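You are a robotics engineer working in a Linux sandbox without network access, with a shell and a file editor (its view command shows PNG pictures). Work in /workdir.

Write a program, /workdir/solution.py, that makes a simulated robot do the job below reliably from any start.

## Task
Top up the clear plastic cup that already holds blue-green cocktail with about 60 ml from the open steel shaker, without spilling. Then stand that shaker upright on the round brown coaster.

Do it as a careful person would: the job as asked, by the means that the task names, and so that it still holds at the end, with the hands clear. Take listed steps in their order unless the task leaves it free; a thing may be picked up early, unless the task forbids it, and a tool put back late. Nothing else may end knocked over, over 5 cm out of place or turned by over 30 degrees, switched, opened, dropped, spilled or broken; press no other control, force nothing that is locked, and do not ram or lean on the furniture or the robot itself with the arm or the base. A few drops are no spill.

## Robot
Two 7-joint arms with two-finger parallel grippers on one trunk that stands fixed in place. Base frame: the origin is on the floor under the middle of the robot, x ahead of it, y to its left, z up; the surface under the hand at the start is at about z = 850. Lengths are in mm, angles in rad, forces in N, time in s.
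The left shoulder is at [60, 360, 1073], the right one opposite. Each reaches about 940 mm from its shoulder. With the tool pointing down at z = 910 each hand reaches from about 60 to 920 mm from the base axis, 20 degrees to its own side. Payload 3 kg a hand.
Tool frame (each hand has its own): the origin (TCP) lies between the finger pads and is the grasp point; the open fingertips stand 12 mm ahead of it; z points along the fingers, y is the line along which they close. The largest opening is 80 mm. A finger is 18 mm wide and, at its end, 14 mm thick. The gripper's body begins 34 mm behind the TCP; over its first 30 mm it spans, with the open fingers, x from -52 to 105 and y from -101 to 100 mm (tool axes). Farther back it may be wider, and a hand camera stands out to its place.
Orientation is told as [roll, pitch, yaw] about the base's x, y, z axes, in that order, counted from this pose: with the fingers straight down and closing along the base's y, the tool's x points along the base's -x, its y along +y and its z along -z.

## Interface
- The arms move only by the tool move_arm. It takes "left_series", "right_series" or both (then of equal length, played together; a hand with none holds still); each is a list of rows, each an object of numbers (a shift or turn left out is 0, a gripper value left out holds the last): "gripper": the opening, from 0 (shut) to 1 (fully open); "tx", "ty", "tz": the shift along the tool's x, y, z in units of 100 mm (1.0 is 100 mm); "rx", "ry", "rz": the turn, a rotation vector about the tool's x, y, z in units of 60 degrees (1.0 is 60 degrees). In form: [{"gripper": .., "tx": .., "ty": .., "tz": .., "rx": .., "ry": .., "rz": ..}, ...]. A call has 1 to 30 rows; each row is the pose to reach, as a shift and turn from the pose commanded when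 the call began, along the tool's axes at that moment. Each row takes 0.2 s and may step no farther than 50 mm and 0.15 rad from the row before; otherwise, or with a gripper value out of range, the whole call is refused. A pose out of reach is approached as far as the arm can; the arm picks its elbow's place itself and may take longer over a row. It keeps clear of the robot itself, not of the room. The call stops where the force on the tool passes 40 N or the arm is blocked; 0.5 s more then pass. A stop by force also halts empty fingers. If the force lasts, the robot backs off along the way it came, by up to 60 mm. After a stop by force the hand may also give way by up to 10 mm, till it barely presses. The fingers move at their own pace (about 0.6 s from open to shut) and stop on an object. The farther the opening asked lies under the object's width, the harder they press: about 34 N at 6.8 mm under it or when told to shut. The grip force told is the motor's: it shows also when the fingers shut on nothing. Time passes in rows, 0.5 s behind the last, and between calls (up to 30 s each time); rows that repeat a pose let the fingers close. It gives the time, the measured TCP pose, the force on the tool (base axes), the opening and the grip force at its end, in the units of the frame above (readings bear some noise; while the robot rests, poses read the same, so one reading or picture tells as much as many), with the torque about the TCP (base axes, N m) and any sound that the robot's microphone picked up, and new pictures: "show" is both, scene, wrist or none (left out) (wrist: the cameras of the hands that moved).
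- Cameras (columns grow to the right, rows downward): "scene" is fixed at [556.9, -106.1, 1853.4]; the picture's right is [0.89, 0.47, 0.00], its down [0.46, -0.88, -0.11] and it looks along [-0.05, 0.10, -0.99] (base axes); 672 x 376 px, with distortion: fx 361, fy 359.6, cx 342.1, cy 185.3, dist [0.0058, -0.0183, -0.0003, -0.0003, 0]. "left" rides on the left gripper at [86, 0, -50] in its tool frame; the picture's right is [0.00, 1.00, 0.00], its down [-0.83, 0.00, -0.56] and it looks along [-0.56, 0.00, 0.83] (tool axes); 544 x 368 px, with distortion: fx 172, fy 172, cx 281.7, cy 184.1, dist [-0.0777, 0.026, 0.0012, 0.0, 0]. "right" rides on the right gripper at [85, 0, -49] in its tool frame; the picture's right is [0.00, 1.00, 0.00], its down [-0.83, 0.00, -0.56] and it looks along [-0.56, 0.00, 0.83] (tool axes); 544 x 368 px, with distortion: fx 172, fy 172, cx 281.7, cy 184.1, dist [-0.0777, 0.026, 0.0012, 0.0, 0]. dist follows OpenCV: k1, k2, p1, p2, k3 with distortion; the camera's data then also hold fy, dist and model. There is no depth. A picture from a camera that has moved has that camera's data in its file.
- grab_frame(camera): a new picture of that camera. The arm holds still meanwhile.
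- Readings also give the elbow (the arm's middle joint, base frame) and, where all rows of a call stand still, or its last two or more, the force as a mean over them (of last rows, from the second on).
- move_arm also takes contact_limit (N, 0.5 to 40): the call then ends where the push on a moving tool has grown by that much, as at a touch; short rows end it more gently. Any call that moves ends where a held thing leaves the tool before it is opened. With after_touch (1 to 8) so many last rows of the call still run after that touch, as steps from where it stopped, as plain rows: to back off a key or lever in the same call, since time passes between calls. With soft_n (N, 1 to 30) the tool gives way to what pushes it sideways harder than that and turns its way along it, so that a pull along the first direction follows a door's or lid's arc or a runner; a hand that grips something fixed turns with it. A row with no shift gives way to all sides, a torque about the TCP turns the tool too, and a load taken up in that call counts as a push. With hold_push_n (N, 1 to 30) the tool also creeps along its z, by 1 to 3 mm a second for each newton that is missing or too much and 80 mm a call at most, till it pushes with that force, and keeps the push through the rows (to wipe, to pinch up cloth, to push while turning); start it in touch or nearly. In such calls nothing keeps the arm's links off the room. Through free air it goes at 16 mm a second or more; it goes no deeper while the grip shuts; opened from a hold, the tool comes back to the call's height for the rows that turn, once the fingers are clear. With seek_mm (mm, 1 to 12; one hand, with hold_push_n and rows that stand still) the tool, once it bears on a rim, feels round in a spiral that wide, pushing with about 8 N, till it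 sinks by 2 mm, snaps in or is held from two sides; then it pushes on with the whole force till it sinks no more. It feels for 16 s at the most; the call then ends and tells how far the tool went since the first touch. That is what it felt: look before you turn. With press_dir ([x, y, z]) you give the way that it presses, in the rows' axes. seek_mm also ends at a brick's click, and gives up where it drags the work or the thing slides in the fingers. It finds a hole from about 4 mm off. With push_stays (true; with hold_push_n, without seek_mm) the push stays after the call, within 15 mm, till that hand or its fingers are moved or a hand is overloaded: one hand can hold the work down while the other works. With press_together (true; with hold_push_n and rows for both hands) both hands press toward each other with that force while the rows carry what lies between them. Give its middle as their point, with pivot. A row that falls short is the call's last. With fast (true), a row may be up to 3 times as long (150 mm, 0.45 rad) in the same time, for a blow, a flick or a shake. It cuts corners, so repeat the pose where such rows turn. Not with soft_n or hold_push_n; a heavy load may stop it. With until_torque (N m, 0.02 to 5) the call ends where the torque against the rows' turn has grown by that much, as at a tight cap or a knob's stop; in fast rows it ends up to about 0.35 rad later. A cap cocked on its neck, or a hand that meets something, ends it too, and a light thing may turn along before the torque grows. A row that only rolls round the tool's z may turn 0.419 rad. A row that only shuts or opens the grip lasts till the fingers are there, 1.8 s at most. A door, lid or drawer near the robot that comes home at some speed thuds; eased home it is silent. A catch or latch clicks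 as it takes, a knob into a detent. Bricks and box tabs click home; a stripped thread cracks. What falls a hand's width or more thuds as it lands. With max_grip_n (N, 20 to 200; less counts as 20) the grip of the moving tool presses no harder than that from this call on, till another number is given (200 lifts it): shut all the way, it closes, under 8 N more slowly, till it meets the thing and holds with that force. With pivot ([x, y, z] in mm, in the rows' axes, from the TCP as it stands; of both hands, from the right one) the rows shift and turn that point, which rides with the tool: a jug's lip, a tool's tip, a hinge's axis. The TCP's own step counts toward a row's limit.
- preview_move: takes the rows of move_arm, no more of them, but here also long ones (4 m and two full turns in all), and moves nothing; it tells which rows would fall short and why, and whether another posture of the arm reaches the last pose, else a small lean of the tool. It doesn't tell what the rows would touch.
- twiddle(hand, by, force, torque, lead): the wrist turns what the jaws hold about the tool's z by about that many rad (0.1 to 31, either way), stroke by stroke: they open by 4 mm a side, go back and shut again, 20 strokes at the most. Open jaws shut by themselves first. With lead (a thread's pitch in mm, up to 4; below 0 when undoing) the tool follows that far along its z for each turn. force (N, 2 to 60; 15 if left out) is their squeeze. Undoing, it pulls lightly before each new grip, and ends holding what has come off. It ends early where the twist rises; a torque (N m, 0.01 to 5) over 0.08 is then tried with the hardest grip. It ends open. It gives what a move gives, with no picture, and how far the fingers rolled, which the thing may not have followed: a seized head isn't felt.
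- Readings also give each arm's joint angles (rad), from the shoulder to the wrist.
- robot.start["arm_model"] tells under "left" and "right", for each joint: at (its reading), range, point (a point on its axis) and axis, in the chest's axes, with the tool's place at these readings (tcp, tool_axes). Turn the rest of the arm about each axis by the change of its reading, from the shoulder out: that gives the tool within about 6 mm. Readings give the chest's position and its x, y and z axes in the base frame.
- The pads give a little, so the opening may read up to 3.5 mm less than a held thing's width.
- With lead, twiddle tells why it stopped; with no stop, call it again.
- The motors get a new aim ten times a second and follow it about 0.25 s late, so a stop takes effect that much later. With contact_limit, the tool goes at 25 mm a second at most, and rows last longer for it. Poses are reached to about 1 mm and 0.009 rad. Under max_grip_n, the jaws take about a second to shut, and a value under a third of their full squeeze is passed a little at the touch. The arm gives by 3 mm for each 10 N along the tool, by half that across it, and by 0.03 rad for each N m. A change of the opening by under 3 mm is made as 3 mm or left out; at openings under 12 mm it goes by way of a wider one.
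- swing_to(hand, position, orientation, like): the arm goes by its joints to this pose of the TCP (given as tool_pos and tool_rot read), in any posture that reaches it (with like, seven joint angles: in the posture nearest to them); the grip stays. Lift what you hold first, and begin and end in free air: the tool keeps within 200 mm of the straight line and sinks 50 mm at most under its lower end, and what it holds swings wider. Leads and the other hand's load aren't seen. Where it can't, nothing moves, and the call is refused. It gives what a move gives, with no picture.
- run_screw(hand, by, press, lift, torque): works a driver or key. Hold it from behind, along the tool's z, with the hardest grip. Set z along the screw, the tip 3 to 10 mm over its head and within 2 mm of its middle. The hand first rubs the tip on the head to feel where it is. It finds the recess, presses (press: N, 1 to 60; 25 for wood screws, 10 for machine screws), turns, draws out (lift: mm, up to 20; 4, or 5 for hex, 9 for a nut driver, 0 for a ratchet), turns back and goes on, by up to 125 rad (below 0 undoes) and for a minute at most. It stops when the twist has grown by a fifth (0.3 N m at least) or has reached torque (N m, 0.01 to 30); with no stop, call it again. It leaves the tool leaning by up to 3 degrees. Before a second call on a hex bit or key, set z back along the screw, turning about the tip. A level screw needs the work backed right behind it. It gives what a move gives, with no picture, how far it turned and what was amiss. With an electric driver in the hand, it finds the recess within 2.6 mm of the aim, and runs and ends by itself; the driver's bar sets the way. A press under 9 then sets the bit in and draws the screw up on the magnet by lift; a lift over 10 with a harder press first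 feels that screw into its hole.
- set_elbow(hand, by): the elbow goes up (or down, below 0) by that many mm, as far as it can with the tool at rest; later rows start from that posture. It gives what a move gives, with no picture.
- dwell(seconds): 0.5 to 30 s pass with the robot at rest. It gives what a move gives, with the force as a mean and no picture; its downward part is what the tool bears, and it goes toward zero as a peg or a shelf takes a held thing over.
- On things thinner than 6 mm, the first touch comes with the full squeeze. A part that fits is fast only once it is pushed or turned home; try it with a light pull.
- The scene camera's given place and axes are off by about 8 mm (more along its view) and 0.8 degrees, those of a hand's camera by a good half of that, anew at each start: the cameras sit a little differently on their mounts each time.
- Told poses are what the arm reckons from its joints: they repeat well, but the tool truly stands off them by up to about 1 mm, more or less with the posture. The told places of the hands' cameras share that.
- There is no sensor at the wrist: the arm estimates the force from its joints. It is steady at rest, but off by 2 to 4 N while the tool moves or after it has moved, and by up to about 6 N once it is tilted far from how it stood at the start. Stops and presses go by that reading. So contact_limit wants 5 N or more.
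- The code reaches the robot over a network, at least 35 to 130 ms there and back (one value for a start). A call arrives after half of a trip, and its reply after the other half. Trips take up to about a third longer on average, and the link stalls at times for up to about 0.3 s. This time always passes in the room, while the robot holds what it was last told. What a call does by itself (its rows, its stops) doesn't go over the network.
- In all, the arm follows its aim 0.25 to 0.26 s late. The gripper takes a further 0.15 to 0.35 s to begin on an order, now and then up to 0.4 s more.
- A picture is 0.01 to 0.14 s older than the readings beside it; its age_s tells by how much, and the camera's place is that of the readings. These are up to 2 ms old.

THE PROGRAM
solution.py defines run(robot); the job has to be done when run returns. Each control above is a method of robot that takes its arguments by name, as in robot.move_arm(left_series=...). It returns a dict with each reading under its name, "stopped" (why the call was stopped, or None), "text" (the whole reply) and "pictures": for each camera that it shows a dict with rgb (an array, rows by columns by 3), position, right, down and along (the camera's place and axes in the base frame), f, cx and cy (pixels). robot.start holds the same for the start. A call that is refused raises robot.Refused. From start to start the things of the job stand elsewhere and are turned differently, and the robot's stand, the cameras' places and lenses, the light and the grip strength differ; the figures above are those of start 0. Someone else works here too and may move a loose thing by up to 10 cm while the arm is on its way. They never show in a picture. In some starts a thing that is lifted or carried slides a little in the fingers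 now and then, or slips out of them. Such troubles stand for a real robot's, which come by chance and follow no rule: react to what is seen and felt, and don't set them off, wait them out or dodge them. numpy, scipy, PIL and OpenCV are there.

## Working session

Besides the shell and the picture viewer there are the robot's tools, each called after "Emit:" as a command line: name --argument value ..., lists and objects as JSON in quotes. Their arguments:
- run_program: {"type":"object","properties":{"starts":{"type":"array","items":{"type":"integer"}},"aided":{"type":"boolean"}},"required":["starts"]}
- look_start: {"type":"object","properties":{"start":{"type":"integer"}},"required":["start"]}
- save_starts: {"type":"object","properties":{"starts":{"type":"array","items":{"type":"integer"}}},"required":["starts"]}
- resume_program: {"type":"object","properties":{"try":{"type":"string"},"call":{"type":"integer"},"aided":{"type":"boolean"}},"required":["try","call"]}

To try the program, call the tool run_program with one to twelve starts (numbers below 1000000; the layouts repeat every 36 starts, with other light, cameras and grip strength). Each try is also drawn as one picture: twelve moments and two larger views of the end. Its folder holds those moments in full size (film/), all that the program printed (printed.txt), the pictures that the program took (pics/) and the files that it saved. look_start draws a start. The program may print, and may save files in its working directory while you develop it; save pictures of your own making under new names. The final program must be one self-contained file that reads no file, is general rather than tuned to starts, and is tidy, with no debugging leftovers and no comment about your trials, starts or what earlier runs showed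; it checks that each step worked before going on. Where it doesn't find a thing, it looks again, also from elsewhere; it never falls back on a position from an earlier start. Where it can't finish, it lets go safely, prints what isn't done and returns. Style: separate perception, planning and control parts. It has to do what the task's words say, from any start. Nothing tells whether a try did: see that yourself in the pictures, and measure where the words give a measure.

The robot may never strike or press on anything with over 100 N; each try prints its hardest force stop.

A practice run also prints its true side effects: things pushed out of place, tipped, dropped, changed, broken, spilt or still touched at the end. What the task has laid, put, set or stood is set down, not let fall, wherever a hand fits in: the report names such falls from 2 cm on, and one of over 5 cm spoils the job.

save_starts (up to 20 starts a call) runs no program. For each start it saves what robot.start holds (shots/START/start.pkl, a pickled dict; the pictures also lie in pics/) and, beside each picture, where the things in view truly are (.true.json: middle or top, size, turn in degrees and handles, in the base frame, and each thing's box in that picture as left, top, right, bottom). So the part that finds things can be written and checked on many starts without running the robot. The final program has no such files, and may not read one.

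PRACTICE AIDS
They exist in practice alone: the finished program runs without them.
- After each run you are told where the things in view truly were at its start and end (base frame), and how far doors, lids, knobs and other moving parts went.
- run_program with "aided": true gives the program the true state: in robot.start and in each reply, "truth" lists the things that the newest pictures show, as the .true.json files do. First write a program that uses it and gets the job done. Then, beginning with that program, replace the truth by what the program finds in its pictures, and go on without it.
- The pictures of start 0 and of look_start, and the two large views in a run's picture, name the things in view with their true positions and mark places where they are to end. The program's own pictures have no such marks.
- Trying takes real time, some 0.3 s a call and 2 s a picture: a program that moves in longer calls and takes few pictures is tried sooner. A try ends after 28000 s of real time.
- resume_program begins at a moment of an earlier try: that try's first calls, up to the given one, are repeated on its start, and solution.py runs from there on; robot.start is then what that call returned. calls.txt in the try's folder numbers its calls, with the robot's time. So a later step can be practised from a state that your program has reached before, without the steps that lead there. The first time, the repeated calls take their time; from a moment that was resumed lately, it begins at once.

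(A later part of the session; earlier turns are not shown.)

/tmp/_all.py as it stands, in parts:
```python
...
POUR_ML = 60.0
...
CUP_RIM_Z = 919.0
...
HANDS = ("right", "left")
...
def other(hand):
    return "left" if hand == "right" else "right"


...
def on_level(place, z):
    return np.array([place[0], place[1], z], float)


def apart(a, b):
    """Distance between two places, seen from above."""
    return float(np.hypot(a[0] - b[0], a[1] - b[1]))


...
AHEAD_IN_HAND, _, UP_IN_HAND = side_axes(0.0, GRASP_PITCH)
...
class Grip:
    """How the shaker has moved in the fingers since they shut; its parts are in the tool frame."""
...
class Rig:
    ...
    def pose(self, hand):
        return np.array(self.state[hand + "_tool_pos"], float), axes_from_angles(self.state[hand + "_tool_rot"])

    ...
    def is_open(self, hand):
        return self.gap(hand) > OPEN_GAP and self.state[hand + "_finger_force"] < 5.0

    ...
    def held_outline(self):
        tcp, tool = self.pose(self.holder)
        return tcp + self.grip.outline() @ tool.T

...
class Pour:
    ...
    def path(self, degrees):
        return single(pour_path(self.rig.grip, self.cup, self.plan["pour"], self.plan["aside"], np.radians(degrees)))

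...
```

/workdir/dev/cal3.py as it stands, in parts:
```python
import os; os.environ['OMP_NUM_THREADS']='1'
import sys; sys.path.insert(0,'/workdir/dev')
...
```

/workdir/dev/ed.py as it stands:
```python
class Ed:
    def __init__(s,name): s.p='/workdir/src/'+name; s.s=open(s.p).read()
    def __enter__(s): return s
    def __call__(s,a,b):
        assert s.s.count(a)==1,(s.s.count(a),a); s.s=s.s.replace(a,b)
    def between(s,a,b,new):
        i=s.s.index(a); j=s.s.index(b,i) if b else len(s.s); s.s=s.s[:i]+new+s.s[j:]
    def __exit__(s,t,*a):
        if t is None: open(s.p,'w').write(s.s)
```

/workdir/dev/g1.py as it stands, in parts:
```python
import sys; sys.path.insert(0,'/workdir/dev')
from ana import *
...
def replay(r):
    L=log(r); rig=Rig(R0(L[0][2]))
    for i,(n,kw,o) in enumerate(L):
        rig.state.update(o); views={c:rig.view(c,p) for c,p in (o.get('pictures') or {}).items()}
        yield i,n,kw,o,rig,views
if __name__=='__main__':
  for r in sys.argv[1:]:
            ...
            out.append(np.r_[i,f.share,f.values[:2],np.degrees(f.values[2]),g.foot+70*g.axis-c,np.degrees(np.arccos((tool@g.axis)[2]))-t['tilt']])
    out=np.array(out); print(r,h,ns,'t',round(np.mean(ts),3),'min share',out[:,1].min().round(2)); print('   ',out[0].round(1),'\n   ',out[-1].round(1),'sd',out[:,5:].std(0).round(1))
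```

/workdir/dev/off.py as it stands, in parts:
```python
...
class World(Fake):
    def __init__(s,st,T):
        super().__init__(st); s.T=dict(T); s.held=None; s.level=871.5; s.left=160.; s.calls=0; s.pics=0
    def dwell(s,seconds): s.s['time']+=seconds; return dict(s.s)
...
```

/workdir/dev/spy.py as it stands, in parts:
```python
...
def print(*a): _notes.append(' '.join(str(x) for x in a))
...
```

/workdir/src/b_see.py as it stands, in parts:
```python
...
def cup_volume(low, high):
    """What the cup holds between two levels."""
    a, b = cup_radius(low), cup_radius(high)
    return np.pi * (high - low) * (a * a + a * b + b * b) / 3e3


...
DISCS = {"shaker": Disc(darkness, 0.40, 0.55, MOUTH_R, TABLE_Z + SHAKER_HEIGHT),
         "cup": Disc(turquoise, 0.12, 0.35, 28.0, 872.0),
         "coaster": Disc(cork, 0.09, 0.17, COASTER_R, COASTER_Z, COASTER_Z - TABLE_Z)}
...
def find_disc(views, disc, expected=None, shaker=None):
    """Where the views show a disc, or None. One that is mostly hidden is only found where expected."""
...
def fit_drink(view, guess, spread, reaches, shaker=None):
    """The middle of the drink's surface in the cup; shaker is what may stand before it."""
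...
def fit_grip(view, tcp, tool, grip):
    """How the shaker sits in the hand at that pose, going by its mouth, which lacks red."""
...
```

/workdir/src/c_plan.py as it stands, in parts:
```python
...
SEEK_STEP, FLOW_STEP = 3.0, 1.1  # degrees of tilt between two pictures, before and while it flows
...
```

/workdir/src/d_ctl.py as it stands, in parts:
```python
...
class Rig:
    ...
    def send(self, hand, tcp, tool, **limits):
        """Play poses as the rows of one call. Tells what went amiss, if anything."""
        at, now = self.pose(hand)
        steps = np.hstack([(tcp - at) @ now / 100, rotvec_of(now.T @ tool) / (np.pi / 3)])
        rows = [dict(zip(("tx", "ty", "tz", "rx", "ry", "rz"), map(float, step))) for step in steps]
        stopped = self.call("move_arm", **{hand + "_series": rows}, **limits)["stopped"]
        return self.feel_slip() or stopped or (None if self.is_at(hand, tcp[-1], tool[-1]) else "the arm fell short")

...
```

```bash
cd /workdir && python3 - <<'E'
import sys; sys.path.insert(0,'/workdir/dev')
from ed import Ed
with Ed('b_see.py') as e:
    e('return 35.8 - 0.16 * (CUP_RIM_Z - z)','return 36.55 - 0.134 * (CUP_RIM_Z - z)')
    e('0.35, 28.0, 872.0)','0.35, 29.4, 866.0)')
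E
cat > dev/lv.py <<'E'
# re-read the pours of logged runs with the present gauge
import os; os.environ['OMP_NUM_THREADS']='1'
import sys; sys.path.insert(0,'/workdir/dev')
from g1 import *
def series(r):
    first=None; cup=None; out=[]; g=Grip(); insp=None
    for i,n,kw,o,rig,views in replay(r):
        h=[h for h in HANDS if not rig.is_open(h)]
        if insp is None and i>6:
            for c,v in views.items():
                f=c!='scene' and find_disc([v],DISCS['cup'])
                if f and f.doubt<8: insp=fit_drink(v,f.place,(30,30,5.),(5,3,2,2)).values
        if not h: continue
        h=h[0]; w=other(h); tcp,tool=rig.pose(h); tilt=np.degrees(np.arccos(min(1,(tool@UP_IN_HAND)[2])))
        if w in views and apart(views[w].position,insp)<260 and apart(tcp,insp)<200:
            v=views[w]
            if cup is None: cup=fit_drink(v,insp,(30,30,.01),(8,4,3,2,2)).values; lev=insp[2]
            rig.holder=h
            if tilt>20:
                f=fit_grip(v,tcp,tool,g)
                if f.share>.3: g=Grip(*f.values)
            rig.grip=g
            f=fit_drink(v,on_level(cup,lev),(.01,.01,30),(8,4,2,2),rig.held_outline()); lev=f.values[2]
            out.append((i,rig.state['time'],tilt,cup_volume(insp[2],lev),f.share))
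    return insp,np.array(out)
if __name__=='__main__':
  for r in sys.argv[1:]:
    insp,o=series(r); k=max(0,np.argmax(o[:,3]>2)-2)
    print(r,'first',insp[2].round(1),'min share',o[:,4].min().round(2),' '.join(f'{t-o[k,1]:.1f}s/{a:.1f}°:{v:.1f}' for _,t,a,v,s in o[k:]))
E
python3 dev/lv.py 011_start0 011_start18 010_start5 010_start15 010_start17 010_start21 010_start31
```

```text
011_start0 first 865.2 min share 0.28 0.0s/72.9°:0.9 0.9s/76.3°:-0.3 1.8s/78.9°:5.1 3.4s/80.1°:32.1 7.0s/66.3°:44.2 8.9s/78.8°:45.3 9.8s/80.3°:45.5 10.6s/80.9°:44.2 11.6s/82.4°:49.2 14.8s/68.3°:59.8 16.6s/81.3°:61.4 17.6s/82.0°:61.2 18.6s/83.5°:62.2 19.6s/84.6°:67.8 21.9s/70.5°:72.7 26.2s/0.2°:74.1
011_start18 first 864.4 min share 0.3 0.0s/72.7°:-0.7 0.9s/76.2°:1.4 1.7s/79.0°:20.7 2.7s/80.1°:39.3 6.0s/66.0°:56.9 7.9s/79.2°:57.7 8.7s/80.0°:57.0 9.6s/81.1°:57.1 10.4s/82.2°:62.8 12.8s/68.8°:68.8 17.1s/0.3°:70.4
010_start5 first 864.5 min share 0.3 0.0s/70.1°:0.5 1.0s/72.7°:0.6 1.9s/76.1°:5.4 2.8s/77.2°:26.4 3.7s/77.9°:38.8 7.0s/64.7°:56.3 8.9s/76.8°:57.5 9.8s/78.4°:57.2 10.7s/78.8°:57.5 11.6s/80.5°:62.6 14.1s/66.5°:70.9 18.2s/0.1°:72.0 31.6s/0.1°:73.8
010_start15 first 864.2 min share 0.13 0.0s/72.8°:-0.5 1.0s/76.4°:1.6 2.0s/79.0°:12.9 3.0s/79.8°:28.3 4.0s/81.2°:40.9 5.0s/82.1°:50.3 8.5s/68.4°:65.3 12.8s/0.3°:66.1
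010_start17 first 864.5 min share 0.28 0.0s/70.2°:-0.9 0.9s/72.5°:-0.6 1.9s/76.4°:6.3 2.7s/77.0°:20.6 3.5s/78.2°:30.4 4.3s/79.1°:40.6 5.2s/80.3°:51.4 8.1s/66.5°:65.2 12.1s/0.0°:67.1
010_start21 first 864.3 min share 0.23 0.0s/73.0°:-0.8 0.9s/76.0°:-0.4 1.8s/78.9°:11.5 2.8s/80.0°:28.6 3.7s/81.3°:41.9 7.3s/67.1°:57.7 9.2s/80.3°:59.1 10.1s/81.2°:58.1 11.0s/81.9°:60.5 11.9s/83.6°:65.1 14.4s/69.8°:72.1 18.7s/0.3°:74.1
010_start31 first 864.7 min share 0.28 0.0s/76.0°:-0.2 1.1s/79.1°:0.9 2.0s/82.3°:21.1 2.9s/82.8°:38.9 3.8s/84.2°:49.9 6.9s/70.2°:64.4 8.8s/83.1°:65.2 9.8s/84.2°:65.4 10.7s/85.2°:65.7 11.6s/86.7°:71.6 14.2s/72.3°:75.8 18.5s/0.2°:77.8
```

```bash
cd /workdir && python3 - <<'E'
import sys; sys.path.insert(0,'/workdir/dev')
from ed import Ed
with Ed('c_plan.py') as e:
    e.between('SEEK_STEP, FLOW_STEP','ROW_SECONDS = 0.2','''SEEK_STEP, FLOW_STEP = 2.0, 0.9  # degrees of tilt between two pictures, before and while it flows
ROW_STEP = 0.2  # the same pace, for each row of a move
ML_PER_DEGREE = 9.4  # what the shaker gives off in a steady stream
AFTERFLOW_S = 0.9  # the stream runs on for this long after the picture on which it is stopped
''')
    e.between('def rows_still_to_pour','# ---- Search','''def tilt_still_to_go(readings):
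    """By how many degrees the shaker is to tilt on before it is taken back.

    The readings are times and amounts in the cup, from the last one before the stream began.
    """
    times, amounts = np.transpose(readings[-3:])
    flow = np.ptp(amounts) / np.ptp(times) if len(times) > 1 else 0.0
    return max(0.0, POUR_ML - amounts[-1] - AFTERFLOW_S * flow) / ML_PER_DEGREE


''')
with Ed('d_ctl.py') as e:
    e.between('''                rows = rows_still_to_pour''','''            if not rig.grip.sound''','''                rest = tilt_still_to_go(readings)
                if rest < step:
                    tilts = tilt + ROW_STEP * np.arange(1, round(rest / ROW_STEP) + 1)
                    rig.send(self.hand, *self.path(np.r_[tilts, tilt - 5.0, tilt - 10.0, tilt - 14.0]))
                    return tilt
''')
    e('''        tilt, step = 52.0, SEEK_STEP
        try:
            for degrees in (35.0, tilt):''','''        tilt, step = 58.0, SEEK_STEP
        try:
            for degrees in (35.0, 50.0, tilt):''')
    e('tilt, step = tilt - 2.0 * FLOW_STEP, FLOW_STEP','tilt, step = tilt - FLOW_STEP, FLOW_STEP')
E
sed -i 's/s.level=871.5/s.level=864.5/' dev/off.py; python3 dev/off.py 0 11; dev/build.sh spy.py
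```

```text
0 t=105 calls 47 pics 34 off 0 | look_at/r:0 inspect_cup:0 survey:0 take:8(left) pour:1 look_at/r:0 put_on_coaster:1 Poured about 55 ml.
11 t=135 calls 59 pics 41 off 0 | look_at/r:0 inspect_cup:0 survey:0 take:2(right) pour:1 put_aside:1 put_on_coaster:1 survey:0 take:1(left) look_at/r:0 put_on_coaster:1 Poured about 55 ml.
built
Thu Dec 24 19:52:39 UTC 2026
```

Emit:
run_program --starts '[11,19,20,22,23,24,25,26,27,28,29,35]' --aided true

```text
start 11: the program ran to its end; ended at 174 s after 133 calls; force stops 0; side effects: none; picture: runs/012_start11/film.png
truly, at the start (base frame, mm): shaker tin middle [882.0, -96.0, 920.0], turned 69.0 degrees; cup of cocktail middle [706.0, -302.0, 882.0], turned -90.0 degrees; coaster middle [849.0, 145.0, 853.0], turned 144.0 degrees; third lane button middle [438.0, 242.0, 853.0], slid to -0.0 (shut 0.0, open 3.0); fourth lane button middle [434.0, -56.0, 853.0], slid to -0.0 (shut 0.0, open 3.0); fifth lane carriage middle [684.0, -308.0, 843.0], slid to 600.0 (shut 0.0, open 674.0); fifth lane button middle [458.0, -360.0, 853.0], slid to -0.0 (shut 0.0, open 3.0)
truly, at the end (base frame, mm): shaker tin middle [850.0, 146.0, 926.0], turned 59.0 degrees; cup of cocktail middle [706.0, -302.0, 882.0], turned -90.0 degrees; coaster middle [849.0, 146.0, 853.0], turned 144.0 degrees; second lane button middle [474.0, 524.0, 853.0], slid to -0.0 (shut 0.0, open 3.0); fifth lane button middle [458.0, -360.0, 853.0], slid to -0.0 (shut 0.0, open 3.0); sixth lane button middle [492.0, -655.0, 853.0], slid to -0.0 (shut 0.0, open 3.0); third lane button middle [438.0, 242.0, 853.0], slid to -0.0 (shut 0.0, open 3.0)
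truly, parts that move: third lane button slides from 0 (shut) to 3 (open) mm: -0 at the start, -0 to -0 on the way, -0 at the end; fourth lane button slides from 0 (shut) to 3 (open) mm: -0 at the start, -0 to -0 on the way, -0 at the end; fifth lane carriage slides from 0 (shut) to 674 (open) mm: 600 at the start, 600 to 600 on the way, 600 at the end; fifth lane button slides from 0 (shut) to 3 (open) mm: -0 at the start, -0 to -0 on the way, -0 at the end; sixth lane button slides from 0 (shut) to 3 (open) mm: -0 at the start, -0 to -0 on the way, -0 at the end; second lane button slides from 0 (shut) to 3 (open) mm: -0 at the start, -0 to -0 on the way, -0 at the end; fourth lane carriage slides from 0 (shut) to 685 (open) mm: 0 at the start, 0 to 0 on the way, 0 at the end

start 19: the program ran to its end; ended at 123 s after 92 calls; force stops 0; side effects: none; picture: runs/012_start19/film.png
truly, at the start (base frame, mm): shaker tin middle [675.0, -146.0, 920.0], turned 135.0 degrees; cup of cocktail middle [706.0, -302.0, 882.0], turned -90.0 degrees; coaster middle [789.0, 102.0, 853.0], turned 4.0 degrees; fifth lane button middle [458.0, -360.0, 853.0], slid to -0.0 (shut 0.0, open 3.0); fifth lane carriage middle [684.0, -308.0, 843.0], slid to 600.0 (shut 0.0, open 674.0); third lane button middle [438.0, 242.0, 853.0], slid to -0.0 (shut 0.0, open 3.0); fourth lane button middle [434.0, -56.0, 853.0], slid to -0.0 (shut 0.0, open 3.0); sixth lane button middle [492.0, -655.0, 853.0], slid to -0.0 (shut 0.0, open 3.0)
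truly, at the end (base frame, mm): shaker tin middle [791.0, 103.0, 926.0], turned 132.0 degrees; cup of cocktail middle [706.0, -302.0, 882.0], turned -90.0 degrees; coaster middle [789.0, 102.0, 853.0], turned 4.0 degrees; second lane button middle [474.0, 524.0, 853.0], slid to -0.0 (shut 0.0, open 3.0); fifth lane button middle [458.0, -360.0, 853.0], slid to -0.0 (shut 0.0, open 3.0); sixth lane button middle [492.0, -655.0, 853.0], slid to -0.0 (shut 0.0, open 3.0); third lane button middle [438.0, 242.0, 853.0], slid to -0.0 (shut 0.0, open 3.0)
truly, parts that move: fifth lane button slides from 0 (shut) to 3 (open) mm: -0 at the start, -0 to -0 on the way, -0 at the end; fifth lane carriage slides from 0 (shut) to 674 (open) mm: 600 at the start, 600 to 600 on the way, 600 at the end; third lane button slides from 0 (shut) to 3 (open) mm: -0 at the start, -0 to -0 on the way, -0 at the end; fourth lane button slides from 0 (shut) to 3 (open) mm: -0 at the start, -0 to -0 on the way, -0 at the end; sixth lane button slides from 0 (shut) to 3 (open) mm: -0 at the start, -0 to -0 on the way, -0 at the end; second lane button slides from 0 (shut) to 3 (open) mm: -0 at the start, -0 to -0 on the way, -0 at the end

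start 20: the program ran to its end; ended at 163 s after 116 calls; force stops 0; side effects: none; picture: runs/012_start20/film.png
truly, at the start (base frame, mm): shaker tin middle [809.0, -150.0, 920.0], turned -4.0 degrees; cup of cocktail middle [756.0, -302.0, 882.0], turned -90.0 degrees; coaster middle [796.0, 126.0, 853.0], turned -12.0 degrees; third lane button middle [488.0, 242.0, 853.0], slid to -0.0 (shut 0.0, open 3.0); fourth lane button middle [484.0, -56.0, 853.0], slid to -0.0 (shut 0.0, open 3.0); fifth lane button middle [508.0, -360.0, 853.0], slid to -0.0 (shut 0.0, open 3.0); fifth lane carriage middle [734.0, -308.0, 843.0], slid to 600.0 (shut 0.0, open 674.0)
truly, at the end (base frame, mm): shaker tin middle [810.0, 122.0, 926.0], turned 19.0 degrees; cup of cocktail middle [756.0, -304.0, 882.0], turned -91.0 degrees; coaster middle [802.0, 125.0, 853.0], turned -12.0 degrees; second lane button middle [524.0, 524.0, 853.0], slid to -0.0 (shut 0.0, open 3.0); fifth lane button middle [508.0, -360.0, 853.0], slid to -0.0 (shut 0.0, open 3.0); sixth lane button middle [542.0, -655.0, 853.0], slid to -0.0 (shut 0.0, open 3.0)
truly, parts that move: third lane button slides from 0 (shut) to 3 (open) mm: -0 at the start, -0 to -0 on the way, -0 at the end; fourth lane button slides from 0 (shut) to 3 (open) mm: -0 at the start, -0 to -0 on the way, -0 at the end; fifth lane button slides from 0 (shut) to 3 (open) mm: -0 at the start, -0 to -0 on the way, -0 at the end; fifth lane carriage slides from 0 (shut) to 674 (open) mm: 600 at the start, 600 to 600 on the way, 600 at the end; sixth lane button slides from 0 (shut) to 3 (open) mm: -0 at the start, -0 to -0 on the way, -0 at the end; second lane button slides from 0 (shut) to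 3 (open) mm: -0 at the start, -0 to -0 on the way, -0 at the end

start 22: the program ran to its end; ended at 117 s after 97 calls; force stops 0; side effects: none; picture: runs/012_start22/film.png
truly, at the start (base frame, mm): shaker tin middle [551.0, -142.0, 920.0], turned 174.0 degrees; cup of cocktail middle [706.0, -302.0, 882.0], turned -90.0 degrees; coaster middle [602.0, 63.0, 853.0], turned 62.0 degrees; fifth lane button middle [458.0, -360.0, 853.0], slid to -0.0 (shut 0.0, open 3.0); fifth lane carriage middle [684.0, -308.0, 843.0], slid to 600.0 (shut 0.0, open 674.0); fourth lane button middle [434.0, -56.0, 853.0], slid to -0.0 (shut 0.0, open 3.0); third lane button middle [438.0, 242.0, 853.0], slid to -0.0 (shut 0.0, open 3.0); sixth lane button middle [492.0, -655.0, 853.0], slid to -0.0 (shut 0.0, open 3.0)
truly, at the end (base frame, mm): shaker tin middle [601.0, 65.0, 926.0], turned -180.0 degrees; cup of cocktail middle [706.0, -302.0, 882.0], turned -90.0 degrees; coaster middle [602.0, 63.0, 853.0], turned 62.0 degrees; second lane button middle [474.0, 524.0, 853.0], slid to -0.0 (shut 0.0, open 3.0); fifth lane button middle [458.0, -360.0, 853.0], slid to -0.0 (shut 0.0, open 3.0); sixth lane button middle [492.0, -655.0, 853.0], slid to -0.0 (shut 0.0, open 3.0); third lane button middle [438.0, 242.0, 853.0], slid to -0.0 (shut 0.0, open 3.0)
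truly, parts that move: fifth lane button slides from 0 (shut) to 3 (open) mm: -0 at the start, -0 to -0 on the way, -0 at the end; fifth lane carriage slides from 0 (shut) to 674 (open) mm: 600 at the start, 600 to 600 on the way, 600 at the end; fourth lane button slides from 0 (shut) to 3 (open) mm: -0 at the start, -0 to -0 on the way, -0 at the end; third lane button slides from 0 (shut) to 3 (open) mm: -0 at the start, -0 to -0 on the way, -0 at the end; sixth lane button slides from 0 (shut) to 3 (open) mm: -0 at the start, -0 to -0 on the way, -0 at the end; second lane button slides from 0 (shut) to 3 (open) mm: -0 at the start, -0 to -0 on the way, -0 at the end

start 23: the program ran to its end; ended at 115 s after 93 calls; force stops 0; side effects: none; picture: runs/012_start23/film.png
truly, at the start (base frame, mm): shaker tin middle [805.0, -101.0, 920.0], turned 160.0 degrees; cup of cocktail middle [706.0, -252.0, 882.0], turned -90.0 degrees; coaster middle [948.0, 188.0, 853.0], turned -174.0 degrees; fifth lane button middle [458.0, -310.0, 853.0], slid to -0.0 (shut 0.0, open 3.0); third lane button middle [438.0, 292.0, 853.0], slid to -0.0 (shut 0.0, open 3.0); fifth lane carriage middle [684.0, -258.0, 843.0], slid to 600.0 (shut 0.0, open 674.0)
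truly, at the end (base frame, mm): shaker tin middle [949.0, 190.0, 926.0], turned -180.0 degrees; cup of cocktail middle [706.0, -252.0, 882.0], turned -90.0 degrees; coaster middle [948.0, 188.0, 853.0], turned -174.0 degrees; second lane button middle [474.0, 574.0, 853.0], slid to -0.0 (shut 0.0, open 3.0); sixth lane button middle [492.0, -605.0, 853.0], slid to -0.0 (shut 0.0, open 3.0); fifth lane button middle [458.0, -310.0, 853.0], slid to -0.0 (shut 0.0, open 3.0); third lane button middle [438.0, 292.0, 853.0], slid to -0.0 (shut 0.0, open 3.0)
truly, parts that move: fifth lane button slides from 0 (shut) to 3 (open) mm: -0 at the start, -0 to -0 on the way, -0 at the end; third lane button slides from 0 (shut) to 3 (open) mm: -0 at the start, -0 to -0 on the way, -0 at the end; fifth lane carriage slides from 0 (shut) to 674 (open) mm: 600 at the start, 600 to 600 on the way, 600 at the end; sixth lane button slides from 0 (shut) to 3 (open) mm: -0 at the start, -0 to -0 on the way, -0 at the end; second lane button slides from 0 (shut) to 3 (open) mm: -0 at the start, -0 to -0 on the way, -0 at the end; fourth lane button slides from 0 (shut) to 3 (open) mm: -0 at the start, -0 to -0 on the way, -0 at the end; fourth lane carriage slides from 0 (shut) to 685 (open) mm: 0 at the start, 0 to 0 on the way, 0 at the end; third lane carriage slides from 0 (shut) to 671 (open) mm: 0 at the start, 0 to 0 on the way, 0 at the end

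start 24: the program ran to its end; ended at 122 s after 95 calls; force stops 0; side effects: none; picture: runs/012_start24/film.png
truly, at the start (base frame, mm): shaker tin middle [553.0, -211.0, 920.0], turned 55.0 degrees; cup of cocktail middle [756.0, -252.0, 882.0], turned -90.0 degrees; coaster middle [912.0, 200.0, 853.0], turned 0.0 degrees; fifth lane button middle [508.0, -310.0, 853.0], slid to -0.0 (shut 0.0, open 3.0); third lane button middle [488.0, 292.0, 853.0], slid to -0.0 (shut 0.0, open 3.0)
truly, at the end (base frame, mm): shaker tin middle [913.0, 202.0, 926.0], turned 58.0 degrees; cup of cocktail middle [756.0, -252.0, 882.0], turned -90.0 degrees; coaster middle [912.0, 200.0, 853.0], turned 0.0 degrees; fifth lane button middle [508.0, -310.0, 853.0], slid to -0.0 (shut 0.0, open 3.0); sixth lane button middle [542.0, -605.0, 853.0], slid to -0.0 (shut 0.0, open 3.0); third lane button middle [488.0, 292.0, 853.0], slid to -0.0 (shut 0.0, open 3.0)
truly, parts that move: fifth lane button slides from 0 (shut) to 3 (open) mm: -0 at the start, -0 to -0 on the way, -0 at the end; third lane button slides from 0 (shut) to 3 (open) mm: -0 at the start, -0 to -0 on the way, -0 at the end; sixth lane button slides from 0 (shut) to 3 (open) mm: -0 at the start, -0 to -0 on the way, -0 at the end; second lane button slides from 0 (shut) to 3 (open) mm: -0 at the start, -0 to -0 on the way, -0 at the end; fifth lane carriage slides from 0 (shut) to 674 (open) mm: 600 at the start, 600 to 600 on the way, 600 at the end; fourth lane button slides from 0 (shut) to 3 (open) mm: -0 at the start, -0 to -0 on the way, -0 at the end; fourth lane carriage slides from 0 (shut) to 685 (open) mm: 0 at the start, 0 to 0 on the way, 0 at the end; third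 lane carriage slides from 0 (shut) to 671 (open) mm: 0 at the start, 0 to 0 on the way, 0 at the end

start 25: the program ran to its end; ended at 118 s after 101 calls; force stops 0; side effects: none; picture: runs/012_start25/film.png
truly, at the start (base frame, mm): shaker tin middle [857.0, -254.0, 920.0], turned 7.0 degrees; cup of cocktail middle [656.0, -202.0, 882.0], turned -90.0 degrees; coaster middle [734.0, 262.0, 853.0], turned -134.0 degrees; fifth lane button middle [408.0, -260.0, 853.0], slid to -0.0 (shut 0.0, open 3.0); fifth lane carriage middle [634.0, -208.0, 843.0], slid to 600.0 (shut 0.0, open 674.0)
truly, at the end (base frame, mm): shaker tin middle [729.0, 260.0, 926.0], turned 13.0 degrees; cup of cocktail middle [656.0, -202.0, 882.0], turned -90.0 degrees; coaster middle [734.0, 262.0, 853.0], turned -134.0 degrees; sixth lane button middle [442.0, -555.0, 853.0], slid to -0.0 (shut 0.0, open 3.0); third lane button middle [388.0, 342.0, 853.0], slid to -0.0 (shut 0.0, open 3.0); second lane button middle [424.0, 624.0, 853.0], slid to -0.0 (shut 0.0, open 3.0); fifth lane button middle [408.0, -260.0, 853.0], slid to -0.0 (shut 0.0, open 3.0)
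truly, parts that move: fifth lane button slides from 0 (shut) to 3 (open) mm: -0 at the start, -0 to -0 on the way, -0 at the end; fifth lane carriage slides from 0 (shut) to 674 (open) mm: 600 at the start, 600 to 600 on the way, 600 at the end; sixth lane button slides from 0 (shut) to 3 (open) mm: -0 at the start, -0 to -0 on the way, -0 at the end; third lane button slides from 0 (shut) to 3 (open) mm: -0 at the start, -0 to -0 on the way, -0 at the end; second lane button slides from 0 (shut) to 3 (open) mm: -0 at the start, -0 to -0 on the way, -0 at the end; sixth lane carriage slides from 0 (shut) to 684 (open) mm: 0 at the start, 0 to 0 on the way, 0 at the end; fourth lane button slides from 0 (shut) to 3 (open) mm: -0 at the start, -0 to -0 on the way, -0 at the end

start 26: the program ran to its end; ended at 125 s after 94 calls; force stops 0; side effects: none; picture: runs/012_start26/film.png
truly, at the start (base frame, mm): shaker tin middle [646.0, -77.0, 920.0], turned -65.0 degrees; cup of cocktail middle [656.0, -202.0, 882.0], turned -90.0 degrees; coaster middle [425.0, 180.0, 853.0], turned 45.0 degrees; fifth lane carriage middle [634.0, -208.0, 843.0], slid to 600.0 (shut 0.0, open 674.0); third lane button middle [388.0, 342.0, 853.0], slid to -0.0 (shut 0.0, open 3.0); fifth lane button middle [408.0, -260.0, 853.0], slid to -0.0 (shut 0.0, open 3.0)
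truly, at the end (base frame, mm): shaker tin middle [425.0, 178.0, 926.0], turned -84.0 degrees; cup of cocktail middle [656.0, -202.0, 882.0], turned -90.0 degrees; coaster middle [425.0, 181.0, 853.0], turned 45.0 degrees; sixth lane button middle [442.0, -555.0, 853.0], slid to -0.0 (shut 0.0, open 3.0); third lane button middle [388.0, 342.0, 853.0], slid to -0.0 (shut 0.0, open 3.0); second lane button middle [424.0, 624.0, 853.0], slid to -0.0 (shut 0.0, open 3.0); fifth lane button middle [408.0, -260.0, 853.0], slid to -0.0 (shut 0.0, open 3.0)
truly, parts that move: fifth lane carriage slides from 0 (shut) to 674 (open) mm: 600 at the start, 600 to 600 on the way, 600 at the end; third lane button slides from 0 (shut) to 3 (open) mm: -0 at the start, -0 to -0 on the way, -0 at the end; fifth lane button slides from 0 (shut) to 3 (open) mm: -0 at the start, -0 to -0 on the way, -0 at the end; sixth lane button slides from 0 (shut) to 3 (open) mm: -0 at the start, -0 to -0 on the way, -0 at the end; second lane button slides from 0 (shut) to 3 (open) mm: -0 at the start, -0 to -0 on the way, -0 at the end; fourth lane button slides from 0 (shut) to 3 (open) mm: -0 at the start, -0 to -0 on the way, -0 at the end

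start 27: the program ran to its end; ended at 123 s after 99 calls; force stops 0; side effects: none; picture: runs/012_start27/film.png
truly, at the start (base frame, mm): shaker tin middle [410.0, -166.0, 920.0], turned -142.0 degrees; cup of cocktail middle [656.0, -252.0, 882.0], turned -90.0 degrees; coaster middle [347.0, 87.0, 853.0], turned 75.0 degrees; fifth lane button middle [408.0, -310.0, 853.0], slid to -0.0 (shut 0.0, open 3.0); fifth lane carriage middle [634.0, -258.0, 843.0], slid to 600.0 (shut 0.0, open 674.0); sixth lane button middle [442.0, -605.0, 853.0], slid to -0.0 (shut 0.0, open 3.0)
truly, at the end (base frame, mm): shaker tin middle [347.0, 88.0, 926.0], turned -169.0 degrees; cup of cocktail middle [656.0, -252.0, 882.0], turned -90.0 degrees; coaster middle [347.0, 88.0, 853.0], turned 75.0 degrees; sixth lane button middle [442.0, -605.0, 853.0], slid to -0.0 (shut 0.0, open 3.0); fifth lane button middle [408.0, -310.0, 853.0], slid to -0.0 (shut 0.0, open 3.0); third lane button middle [388.0, 292.0, 853.0], slid to -0.0 (shut 0.0, open 3.0)
truly, parts that move: fifth lane button slides from 0 (shut) to 3 (open) mm: -0 at the start, -0 to -0 on the way, -0 at the end; fifth lane carriage slides from 0 (shut) to 674 (open) mm: 600 at the start, 600 to 600 on the way, 600 at the end; sixth lane button slides from 0 (shut) to 3 (open) mm: -0 at the start, -0 to -0 on the way, -0 at the end; second lane button slides from 0 (shut) to 3 (open) mm: -0 at the start, -0 to -0 on the way, -0 at the end; third lane button slides from 0 (shut) to 3 (open) mm: -0 at the start, -0 to -0 on the way, -0 at the end; fourth lane button slides from 0 (shut) to 3 (open) mm: -0 at the start, -0 to -0 on the way, -0 at the end

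start 28: the program ran to its end; ended at 125 s after 99 calls; force stops 0; side effects: none; picture: runs/012_start28/film.png
truly, at the start (base frame, mm): shaker tin middle [600.0, -191.0, 920.0], turned -112.0 degrees; cup of cocktail middle [706.0, -302.0, 882.0], turned -90.0 degrees; coaster middle [607.0, 332.0, 853.0], turned 85.0 degrees; fifth lane carriage middle [684.0, -308.0, 843.0], slid to 600.0 (shut 0.0, open 674.0); third lane button middle [438.0, 242.0, 853.0], slid to -0.0 (shut 0.0, open 3.0); fifth lane button middle [458.0, -360.0, 853.0], slid to -0.0 (shut 0.0, open 3.0); fourth lane button middle [434.0, -56.0, 853.0], slid to -0.0 (shut 0.0, open 3.0)
truly, at the end (base frame, mm): shaker tin middle [607.0, 327.0, 926.0], turned -99.0 degrees; cup of cocktail middle [706.0, -302.0, 882.0], turned -90.0 degrees; coaster middle [608.0, 331.0, 853.0], turned 85.0 degrees; second lane button middle [474.0, 524.0, 853.0], slid to -0.0 (shut 0.0, open 3.0); fifth lane button middle [458.0, -360.0, 853.0], slid to -0.0 (shut 0.0, open 3.0); sixth lane button middle [492.0, -655.0, 853.0], slid to -0.0 (shut 0.0, open 3.0); third lane button middle [438.0, 242.0, 853.0], slid to -0.0 (shut 0.0, open 3.0)
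truly, parts that move: fifth lane carriage slides from 0 (shut) to 674 (open) mm: 600 at the start, 600 to 600 on the way, 600 at the end; third lane button slides from 0 (shut) to 3 (open) mm: -0 at the start, -0 to -0 on the way, -0 at the end; fifth lane button slides from 0 (shut) to 3 (open) mm: -0 at the start, -0 to -0 on the way, -0 at the end; fourth lane button slides from 0 (shut) to 3 (open) mm: -0 at the start, -0 to -0 on the way, -0 at the end; sixth lane button slides from 0 (shut) to 3 (open) mm: -0 at the start, -0 to -0 on the way, -0 at the end; second lane button slides from 0 (shut) to 3 (open) mm: -0 at the start, -0 to -0 on the way, -0 at the end

start 29: the program ran to its end; ended at 126 s after 94 calls; force stops 0; side effects: none; picture: runs/012_start29/film.png
truly, at the start (base frame, mm): shaker tin middle [795.0, -86.0, 920.0], turned -124.0 degrees; cup of cocktail middle [606.0, -252.0, 882.0], turned -90.0 degrees; coaster middle [920.0, 184.0, 853.0], turned -5.0 degrees; fifth lane carriage middle [584.0, -258.0, 843.0], slid to 600.0 (shut 0.0, open 674.0); fifth lane button middle [358.0, -310.0, 853.0], slid to -0.0 (shut 0.0, open 3.0); third lane button middle [338.0, 292.0, 853.0], slid to -0.0 (shut 0.0, open 3.0); fourth lane button middle [334.0, -6.0, 853.0], slid to -0.0 (shut 0.0, open 3.0)
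truly, at the end (base frame, mm): shaker tin middle [925.0, 178.0, 926.0], turned -111.0 degrees; cup of cocktail middle [606.0, -252.0, 882.0], turned -90.0 degrees; coaster middle [920.0, 182.0, 853.0], turned -5.0 degrees; second lane button middle [374.0, 574.0, 853.0], slid to -0.0 (shut 0.0, open 3.0); sixth lane button middle [392.0, -605.0, 853.0], slid to -0.0 (shut 0.0, open 3.0); fifth lane button middle [358.0, -310.0, 853.0], slid to -0.0 (shut 0.0, open 3.0); third lane button middle [338.0, 292.0, 853.0], slid to -0.0 (shut 0.0, open 3.0)
truly, parts that move: fifth lane carriage slides from 0 (shut) to 674 (open) mm: 600 at the start, 600 to 600 on the way, 600 at the end; fifth lane button slides from 0 (shut) to 3 (open) mm: -0 at the start, -0 to -0 on the way, -0 at the end; third lane button slides from 0 (shut) to 3 (open) mm: -0 at the start, -0 to -0 on the way, -0 at the end; fourth lane button slides from 0 (shut) to 3 (open) mm: -0 at the start, -0 to -0 on the way, -0 at the end; sixth lane button slides from 0 (shut) to 3 (open) mm: -0 at the start, -0 to -0 on the way, -0 at the end; second lane button slides from 0 (shut) to 3 (open) mm: -0 at the start, -0 to -0 on the way, -0 at the end; fourth lane carriage slides from 0 (shut) to 685 (open) mm: 0 at the start, 0 to 0 on the way, 0 at the end; third lane carriage slides from 0 (shut) to 671 (open) mm: 0 at the start, 0 to 0 on the way, 0 at the end

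start 35: the program ran to its end; ended at 116 s after 94 calls; force stops 0; side effects: none; picture: runs/012_start35/film.png
truly, at the start (base frame, mm): shaker tin middle [902.0, -43.0, 920.0], turned 69.0 degrees; cup of cocktail middle [606.0, -252.0, 882.0], turned -90.0 degrees; coaster middle [581.0, 193.0, 853.0], turned -41.0 degrees; fifth lane carriage middle [584.0, -258.0, 843.0], slid to 600.0 (shut 0.0, open 674.0)
truly, at the end (base frame, mm): shaker tin middle [582.0, 191.0, 926.0], turned 35.0 degrees; cup of cocktail middle [606.0, -252.0, 882.0], turned -90.0 degrees; coaster middle [581.0, 193.0, 853.0], turned -41.0 degrees; second lane button middle [374.0, 574.0, 853.0], slid to -0.0 (shut 0.0, open 3.0); sixth lane button middle [392.0, -605.0, 853.0], slid to -0.0 (shut 0.0, open 3.0); fifth lane button middle [358.0, -310.0, 853.0], slid to -0.0 (shut 0.0, open 3.0); third lane button middle [338.0, 292.0, 853.0], slid to -0.0 (shut 0.0, open 3.0)
truly, parts that move: fifth lane carriage slides from 0 (shut) to 674 (open) mm: 600 at the start, 600 to 600 on the way, 600 at the end; sixth lane button slides from 0 (shut) to 3 (open) mm: -0 at the start, -0 to -0 on the way, -0 at the end; fifth lane button slides from 0 (shut) to 3 (open) mm: -0 at the start, -0 to -0 on the way, -0 at the end; second lane button slides from 0 (shut) to 3 (open) mm: -0 at the start, -0 to -0 on the way, -0 at the end; third lane button slides from 0 (shut) to 3 (open) mm: -0 at the start, -0 to -0 on the way, -0 at the end; fourth lane carriage slides from 0 (shut) to 685 (open) mm: 0 at the start, 0 to 0 on the way, 0 at the end; sixth lane carriage slides from 0 (shut) to 684 (open) mm: 0 at the start, 0 to 0 on the way, 0 at the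 end; fourth lane button slides from 0 (shut) to 3 (open) mm: -0 at the start, -0 to -0 on the way, -0 at the end
```

```bash
cd /workdir && for r in runs/012_*; do echo "== $r $(grep -v 'changed by as much' $r/notes.txt | cut -c1-200 | tr '\n' '|')"; done; python3 dev/ev.py $(cd runs; ls -d 012_*) | grep -v GRASP | cut -c1-170
```

```text
== runs/012_start11 Poured about 65 ml.|
== runs/012_start19 Poured about 57 ml.|
== runs/012_start20 Setback: the shaker slid down in the fingers (right hand).|Poured about 69 ml.|
== runs/012_start22 Poured about 57 ml.|
== runs/012_start23 Poured about 58 ml.|
== runs/012_start24 Poured about 58 ml.|
== runs/012_start25 Poured about 58 ml.|
== runs/012_start26 Poured about 58 ml.|
== runs/012_start27 Poured about 56 ml.|
== runs/012_start28 Poured about 59 ml.|
== runs/012_start29 Setback: the shaker slid down in the fingers (left hand).|Poured about 56 ml.|
== runs/012_start35 Poured about 57 ml.|
012_start11
012_start19
   slip left 65 81.0 c [14.8 -0.8  5. ] gap 75.9 26.6 tilt 1 0 z 952.0
012_start20
   slip right 24 55.2 c [-23.    1.8   9.1] gap 79.8 34.3 tilt 9 0 z 983.0
   slip right 54 85.9 c [-22.6   1.8  10.8] gap 79.4 33.8 tilt 76 71 z 966.0
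   slip right 93 122.1 c [-15.9   0.1  11.6] gap 78.8 30.6 tilt 7 0 z 1023.0
  MOVED coaster 107 move_arm 144.7 [797. 125. 853.] [802. 125. 853.] 0 L [704.6, 310.5, 954.4] R [801.4, 123.4, 911.6]
012_start22
012_start23
012_start24
   slip left 23 41.2 c [15.3 -0.5  6.1] gap 74.8 30.0 tilt 3 0 z 952.0
   slip left 75 88.7 c [19.6 -0.3  7.4] gap 74.4 28.6 tilt 5 0 z 956.0
012_start25
012_start26
012_start27
   slip left 65 74.2 c [14.  1.  6.] gap 75.4 34.5 tilt 82 83 z 966.0
012_start28
   slip left 41 64.1 c [15.9  0.   8.2] gap 75.6 25.1 tilt 65 66 z 955.0
   slip left 65 74.3 c [14.9  0.6  8.4] gap 75.2 25.1 tilt 83 84 z 968.0
   slip left 70 81.1 c [15.5  0.1  9.5] gap 74.9 24.0 tilt 1 0 z 953.0
   slip left 85 103.3 c [16.1  0.4 10.1] gap 74.5 23.1 tilt 1 0 z 952.0
012_start29
   slip left 24 44.2 c [-13.7  -0.3   8.6] gap 79.2 28.2 tilt 3 0 z 922.0
   slip left 47 65.0 c [-13.9  -0.7   8.5] gap 79.2 28.1 tilt 71 70 z 960.0
   slip left 52 66.9 c [-11.4  -0.1   8.4] gap 79.2 28.3 tilt 76 74 z 963.0
   slip left 66 79.5 c [-14.    0.6   8.5] gap 79.2 28.8 tilt 2 0 z 954.0
   slip left 74 90.4 c [-12.8   0.2  10.1] gap 78.4 26.2 tilt 3 0 z 952.0
012_start35
```

```bash
cd /workdir && python3 dev/lv.py $(cd runs; ls -d 012_*)
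```

```text
012_start11 first 864.2 min share 0.34 0.0s/75.9°:0.1 0.9s/78.3°:-0.2 1.7s/79.7°:15.4 2.6s/81.0°:28.3 3.5s/81.5°:39.8 6.6s/68.3°:52.7 8.5s/81.4°:52.3 9.3s/82.8°:54.3 10.2s/83.5°:60.2 12.6s/69.9°:63.4 16.9s/0.3°:65.0
012_start19 first 864.6 min share 0.38 0.0s/75.8°:-0.5 1.0s/78.2°:1.8 2.0s/80.0°:14.6 3.2s/80.7°:29.3 4.1s/81.9°:38.3 5.2s/82.5°:46.8 8.4s/69.2°:56.2 12.8s/0.4°:57.6
012_start20 first 863.7 min share 0.16 0.0s/65.9°:-0.6 1.0s/67.8°:-3.3 2.0s/70.1°:5.4 2.9s/71.1°:13.6 3.9s/71.5°:14.5 4.9s/72.6°:15.1 5.9s/73.6°:16.5 6.9s/74.4°:23.1 7.9s/75.3°:32.1 8.9s/76.5°:39.5 9.9s/77.2°:50.8 12.5s/63.5°:53.5 14.7s/76.9°:54.5 15.7s/78.0°:55.3 16.7s/79.1°:63.1 19.3s/65.0°:67.2 23.5s/0.3°:69.1
012_start22 first 864.5 min share 0.42 0.0s/74.0°:0.1 0.9s/76.3°:-0.2 1.8s/77.6°:3.7 2.7s/78.8°:12.7 3.6s/80.0°:22.9 4.5s/80.7°:32.5 5.4s/81.7°:41.2 6.3s/82.2°:49.3 9.0s/68.6°:54.8 13.1s/0.3°:56.7
012_start23 first 864.7 min share 0.33 0.0s/74.1°:-0.1 0.8s/75.8°:-0.7 1.7s/78.1°:6.8 2.6s/78.9°:19.9 3.5s/79.5°:30.6 4.3s/80.9°:38.2 5.2s/81.4°:49.4 7.9s/67.8°:55.7 11.9s/0.3°:58.1
012_start24 first 863.9 min share 0.32 0.0s/71.9°:-0.5 1.0s/74.0°:-1.1 2.0s/76.0°:6.0 3.0s/76.9°:18.9 4.0s/77.5°:31.1 4.9s/79.0°:40.0 5.9s/79.5°:51.8 8.6s/65.8°:55.7 12.8s/0.4°:57.8
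012_start25 first 864.5 min share 0.42 0.0s/74.2°:1.3 0.9s/75.8°:1.1 1.8s/78.0°:5.8 2.7s/78.9°:16.0 3.6s/79.9°:26.2 4.7s/80.3°:35.1 5.6s/82.0°:42.1 6.6s/82.6°:52.5 9.1s/68.3°:57.3 13.2s/0.4°:58.3
012_start26 first 864.3 min share 0.39 0.0s/73.9°:0.2 1.3s/76.0°:1.4 2.1s/78.2°:6.8 3.1s/78.9°:19.8 4.1s/79.4°:29.2 5.0s/80.7°:35.9 5.9s/81.6°:47.5 8.8s/68.0°:56.4 12.9s/0.4°:57.4
012_start27 first 864.4 min share 0.33 0.0s/75.9°:-0.3 0.8s/77.7°:-0.1 1.6s/80.0°:8.9 2.5s/80.7°:22.9 3.3s/81.9°:33.4 4.1s/82.7°:42.5 7.1s/68.8°:53.8 11.6s/0.2°:55.8
012_start28 first 864.4 min share 0.31 0.0s/76.0°:-0.2 0.9s/77.7°:-0.1 1.7s/80.5°:3.3 2.5s/80.4°:17.6 3.4s/82.0°:25.3 4.2s/82.6°:37.0 5.2s/83.9°:42.1 6.0s/84.3°:50.9 8.6s/70.6°:56.5 12.8s/0.1°:58.7
012_start29 first 864.5 min share 0.32 0.0s/74.0°:-1.0 1.0s/76.1°:-0.6 2.0s/77.9°:12.6 3.0s/78.7°:24.6 4.0s/80.0°:35.4 4.9s/80.7°:43.8 8.3s/66.7°:54.5 12.6s/0.3°:55.9
012_start35 first 864.7 min share 0.33 0.0s/76.0°:-0.1 0.9s/78.0°:1.7 1.8s/80.0°:13.3 2.8s/80.9°:26.7 3.7s/81.6°:38.5 4.6s/82.8°:44.8 7.7s/68.8°:55.5 12.0s/0.2°:56.7
```

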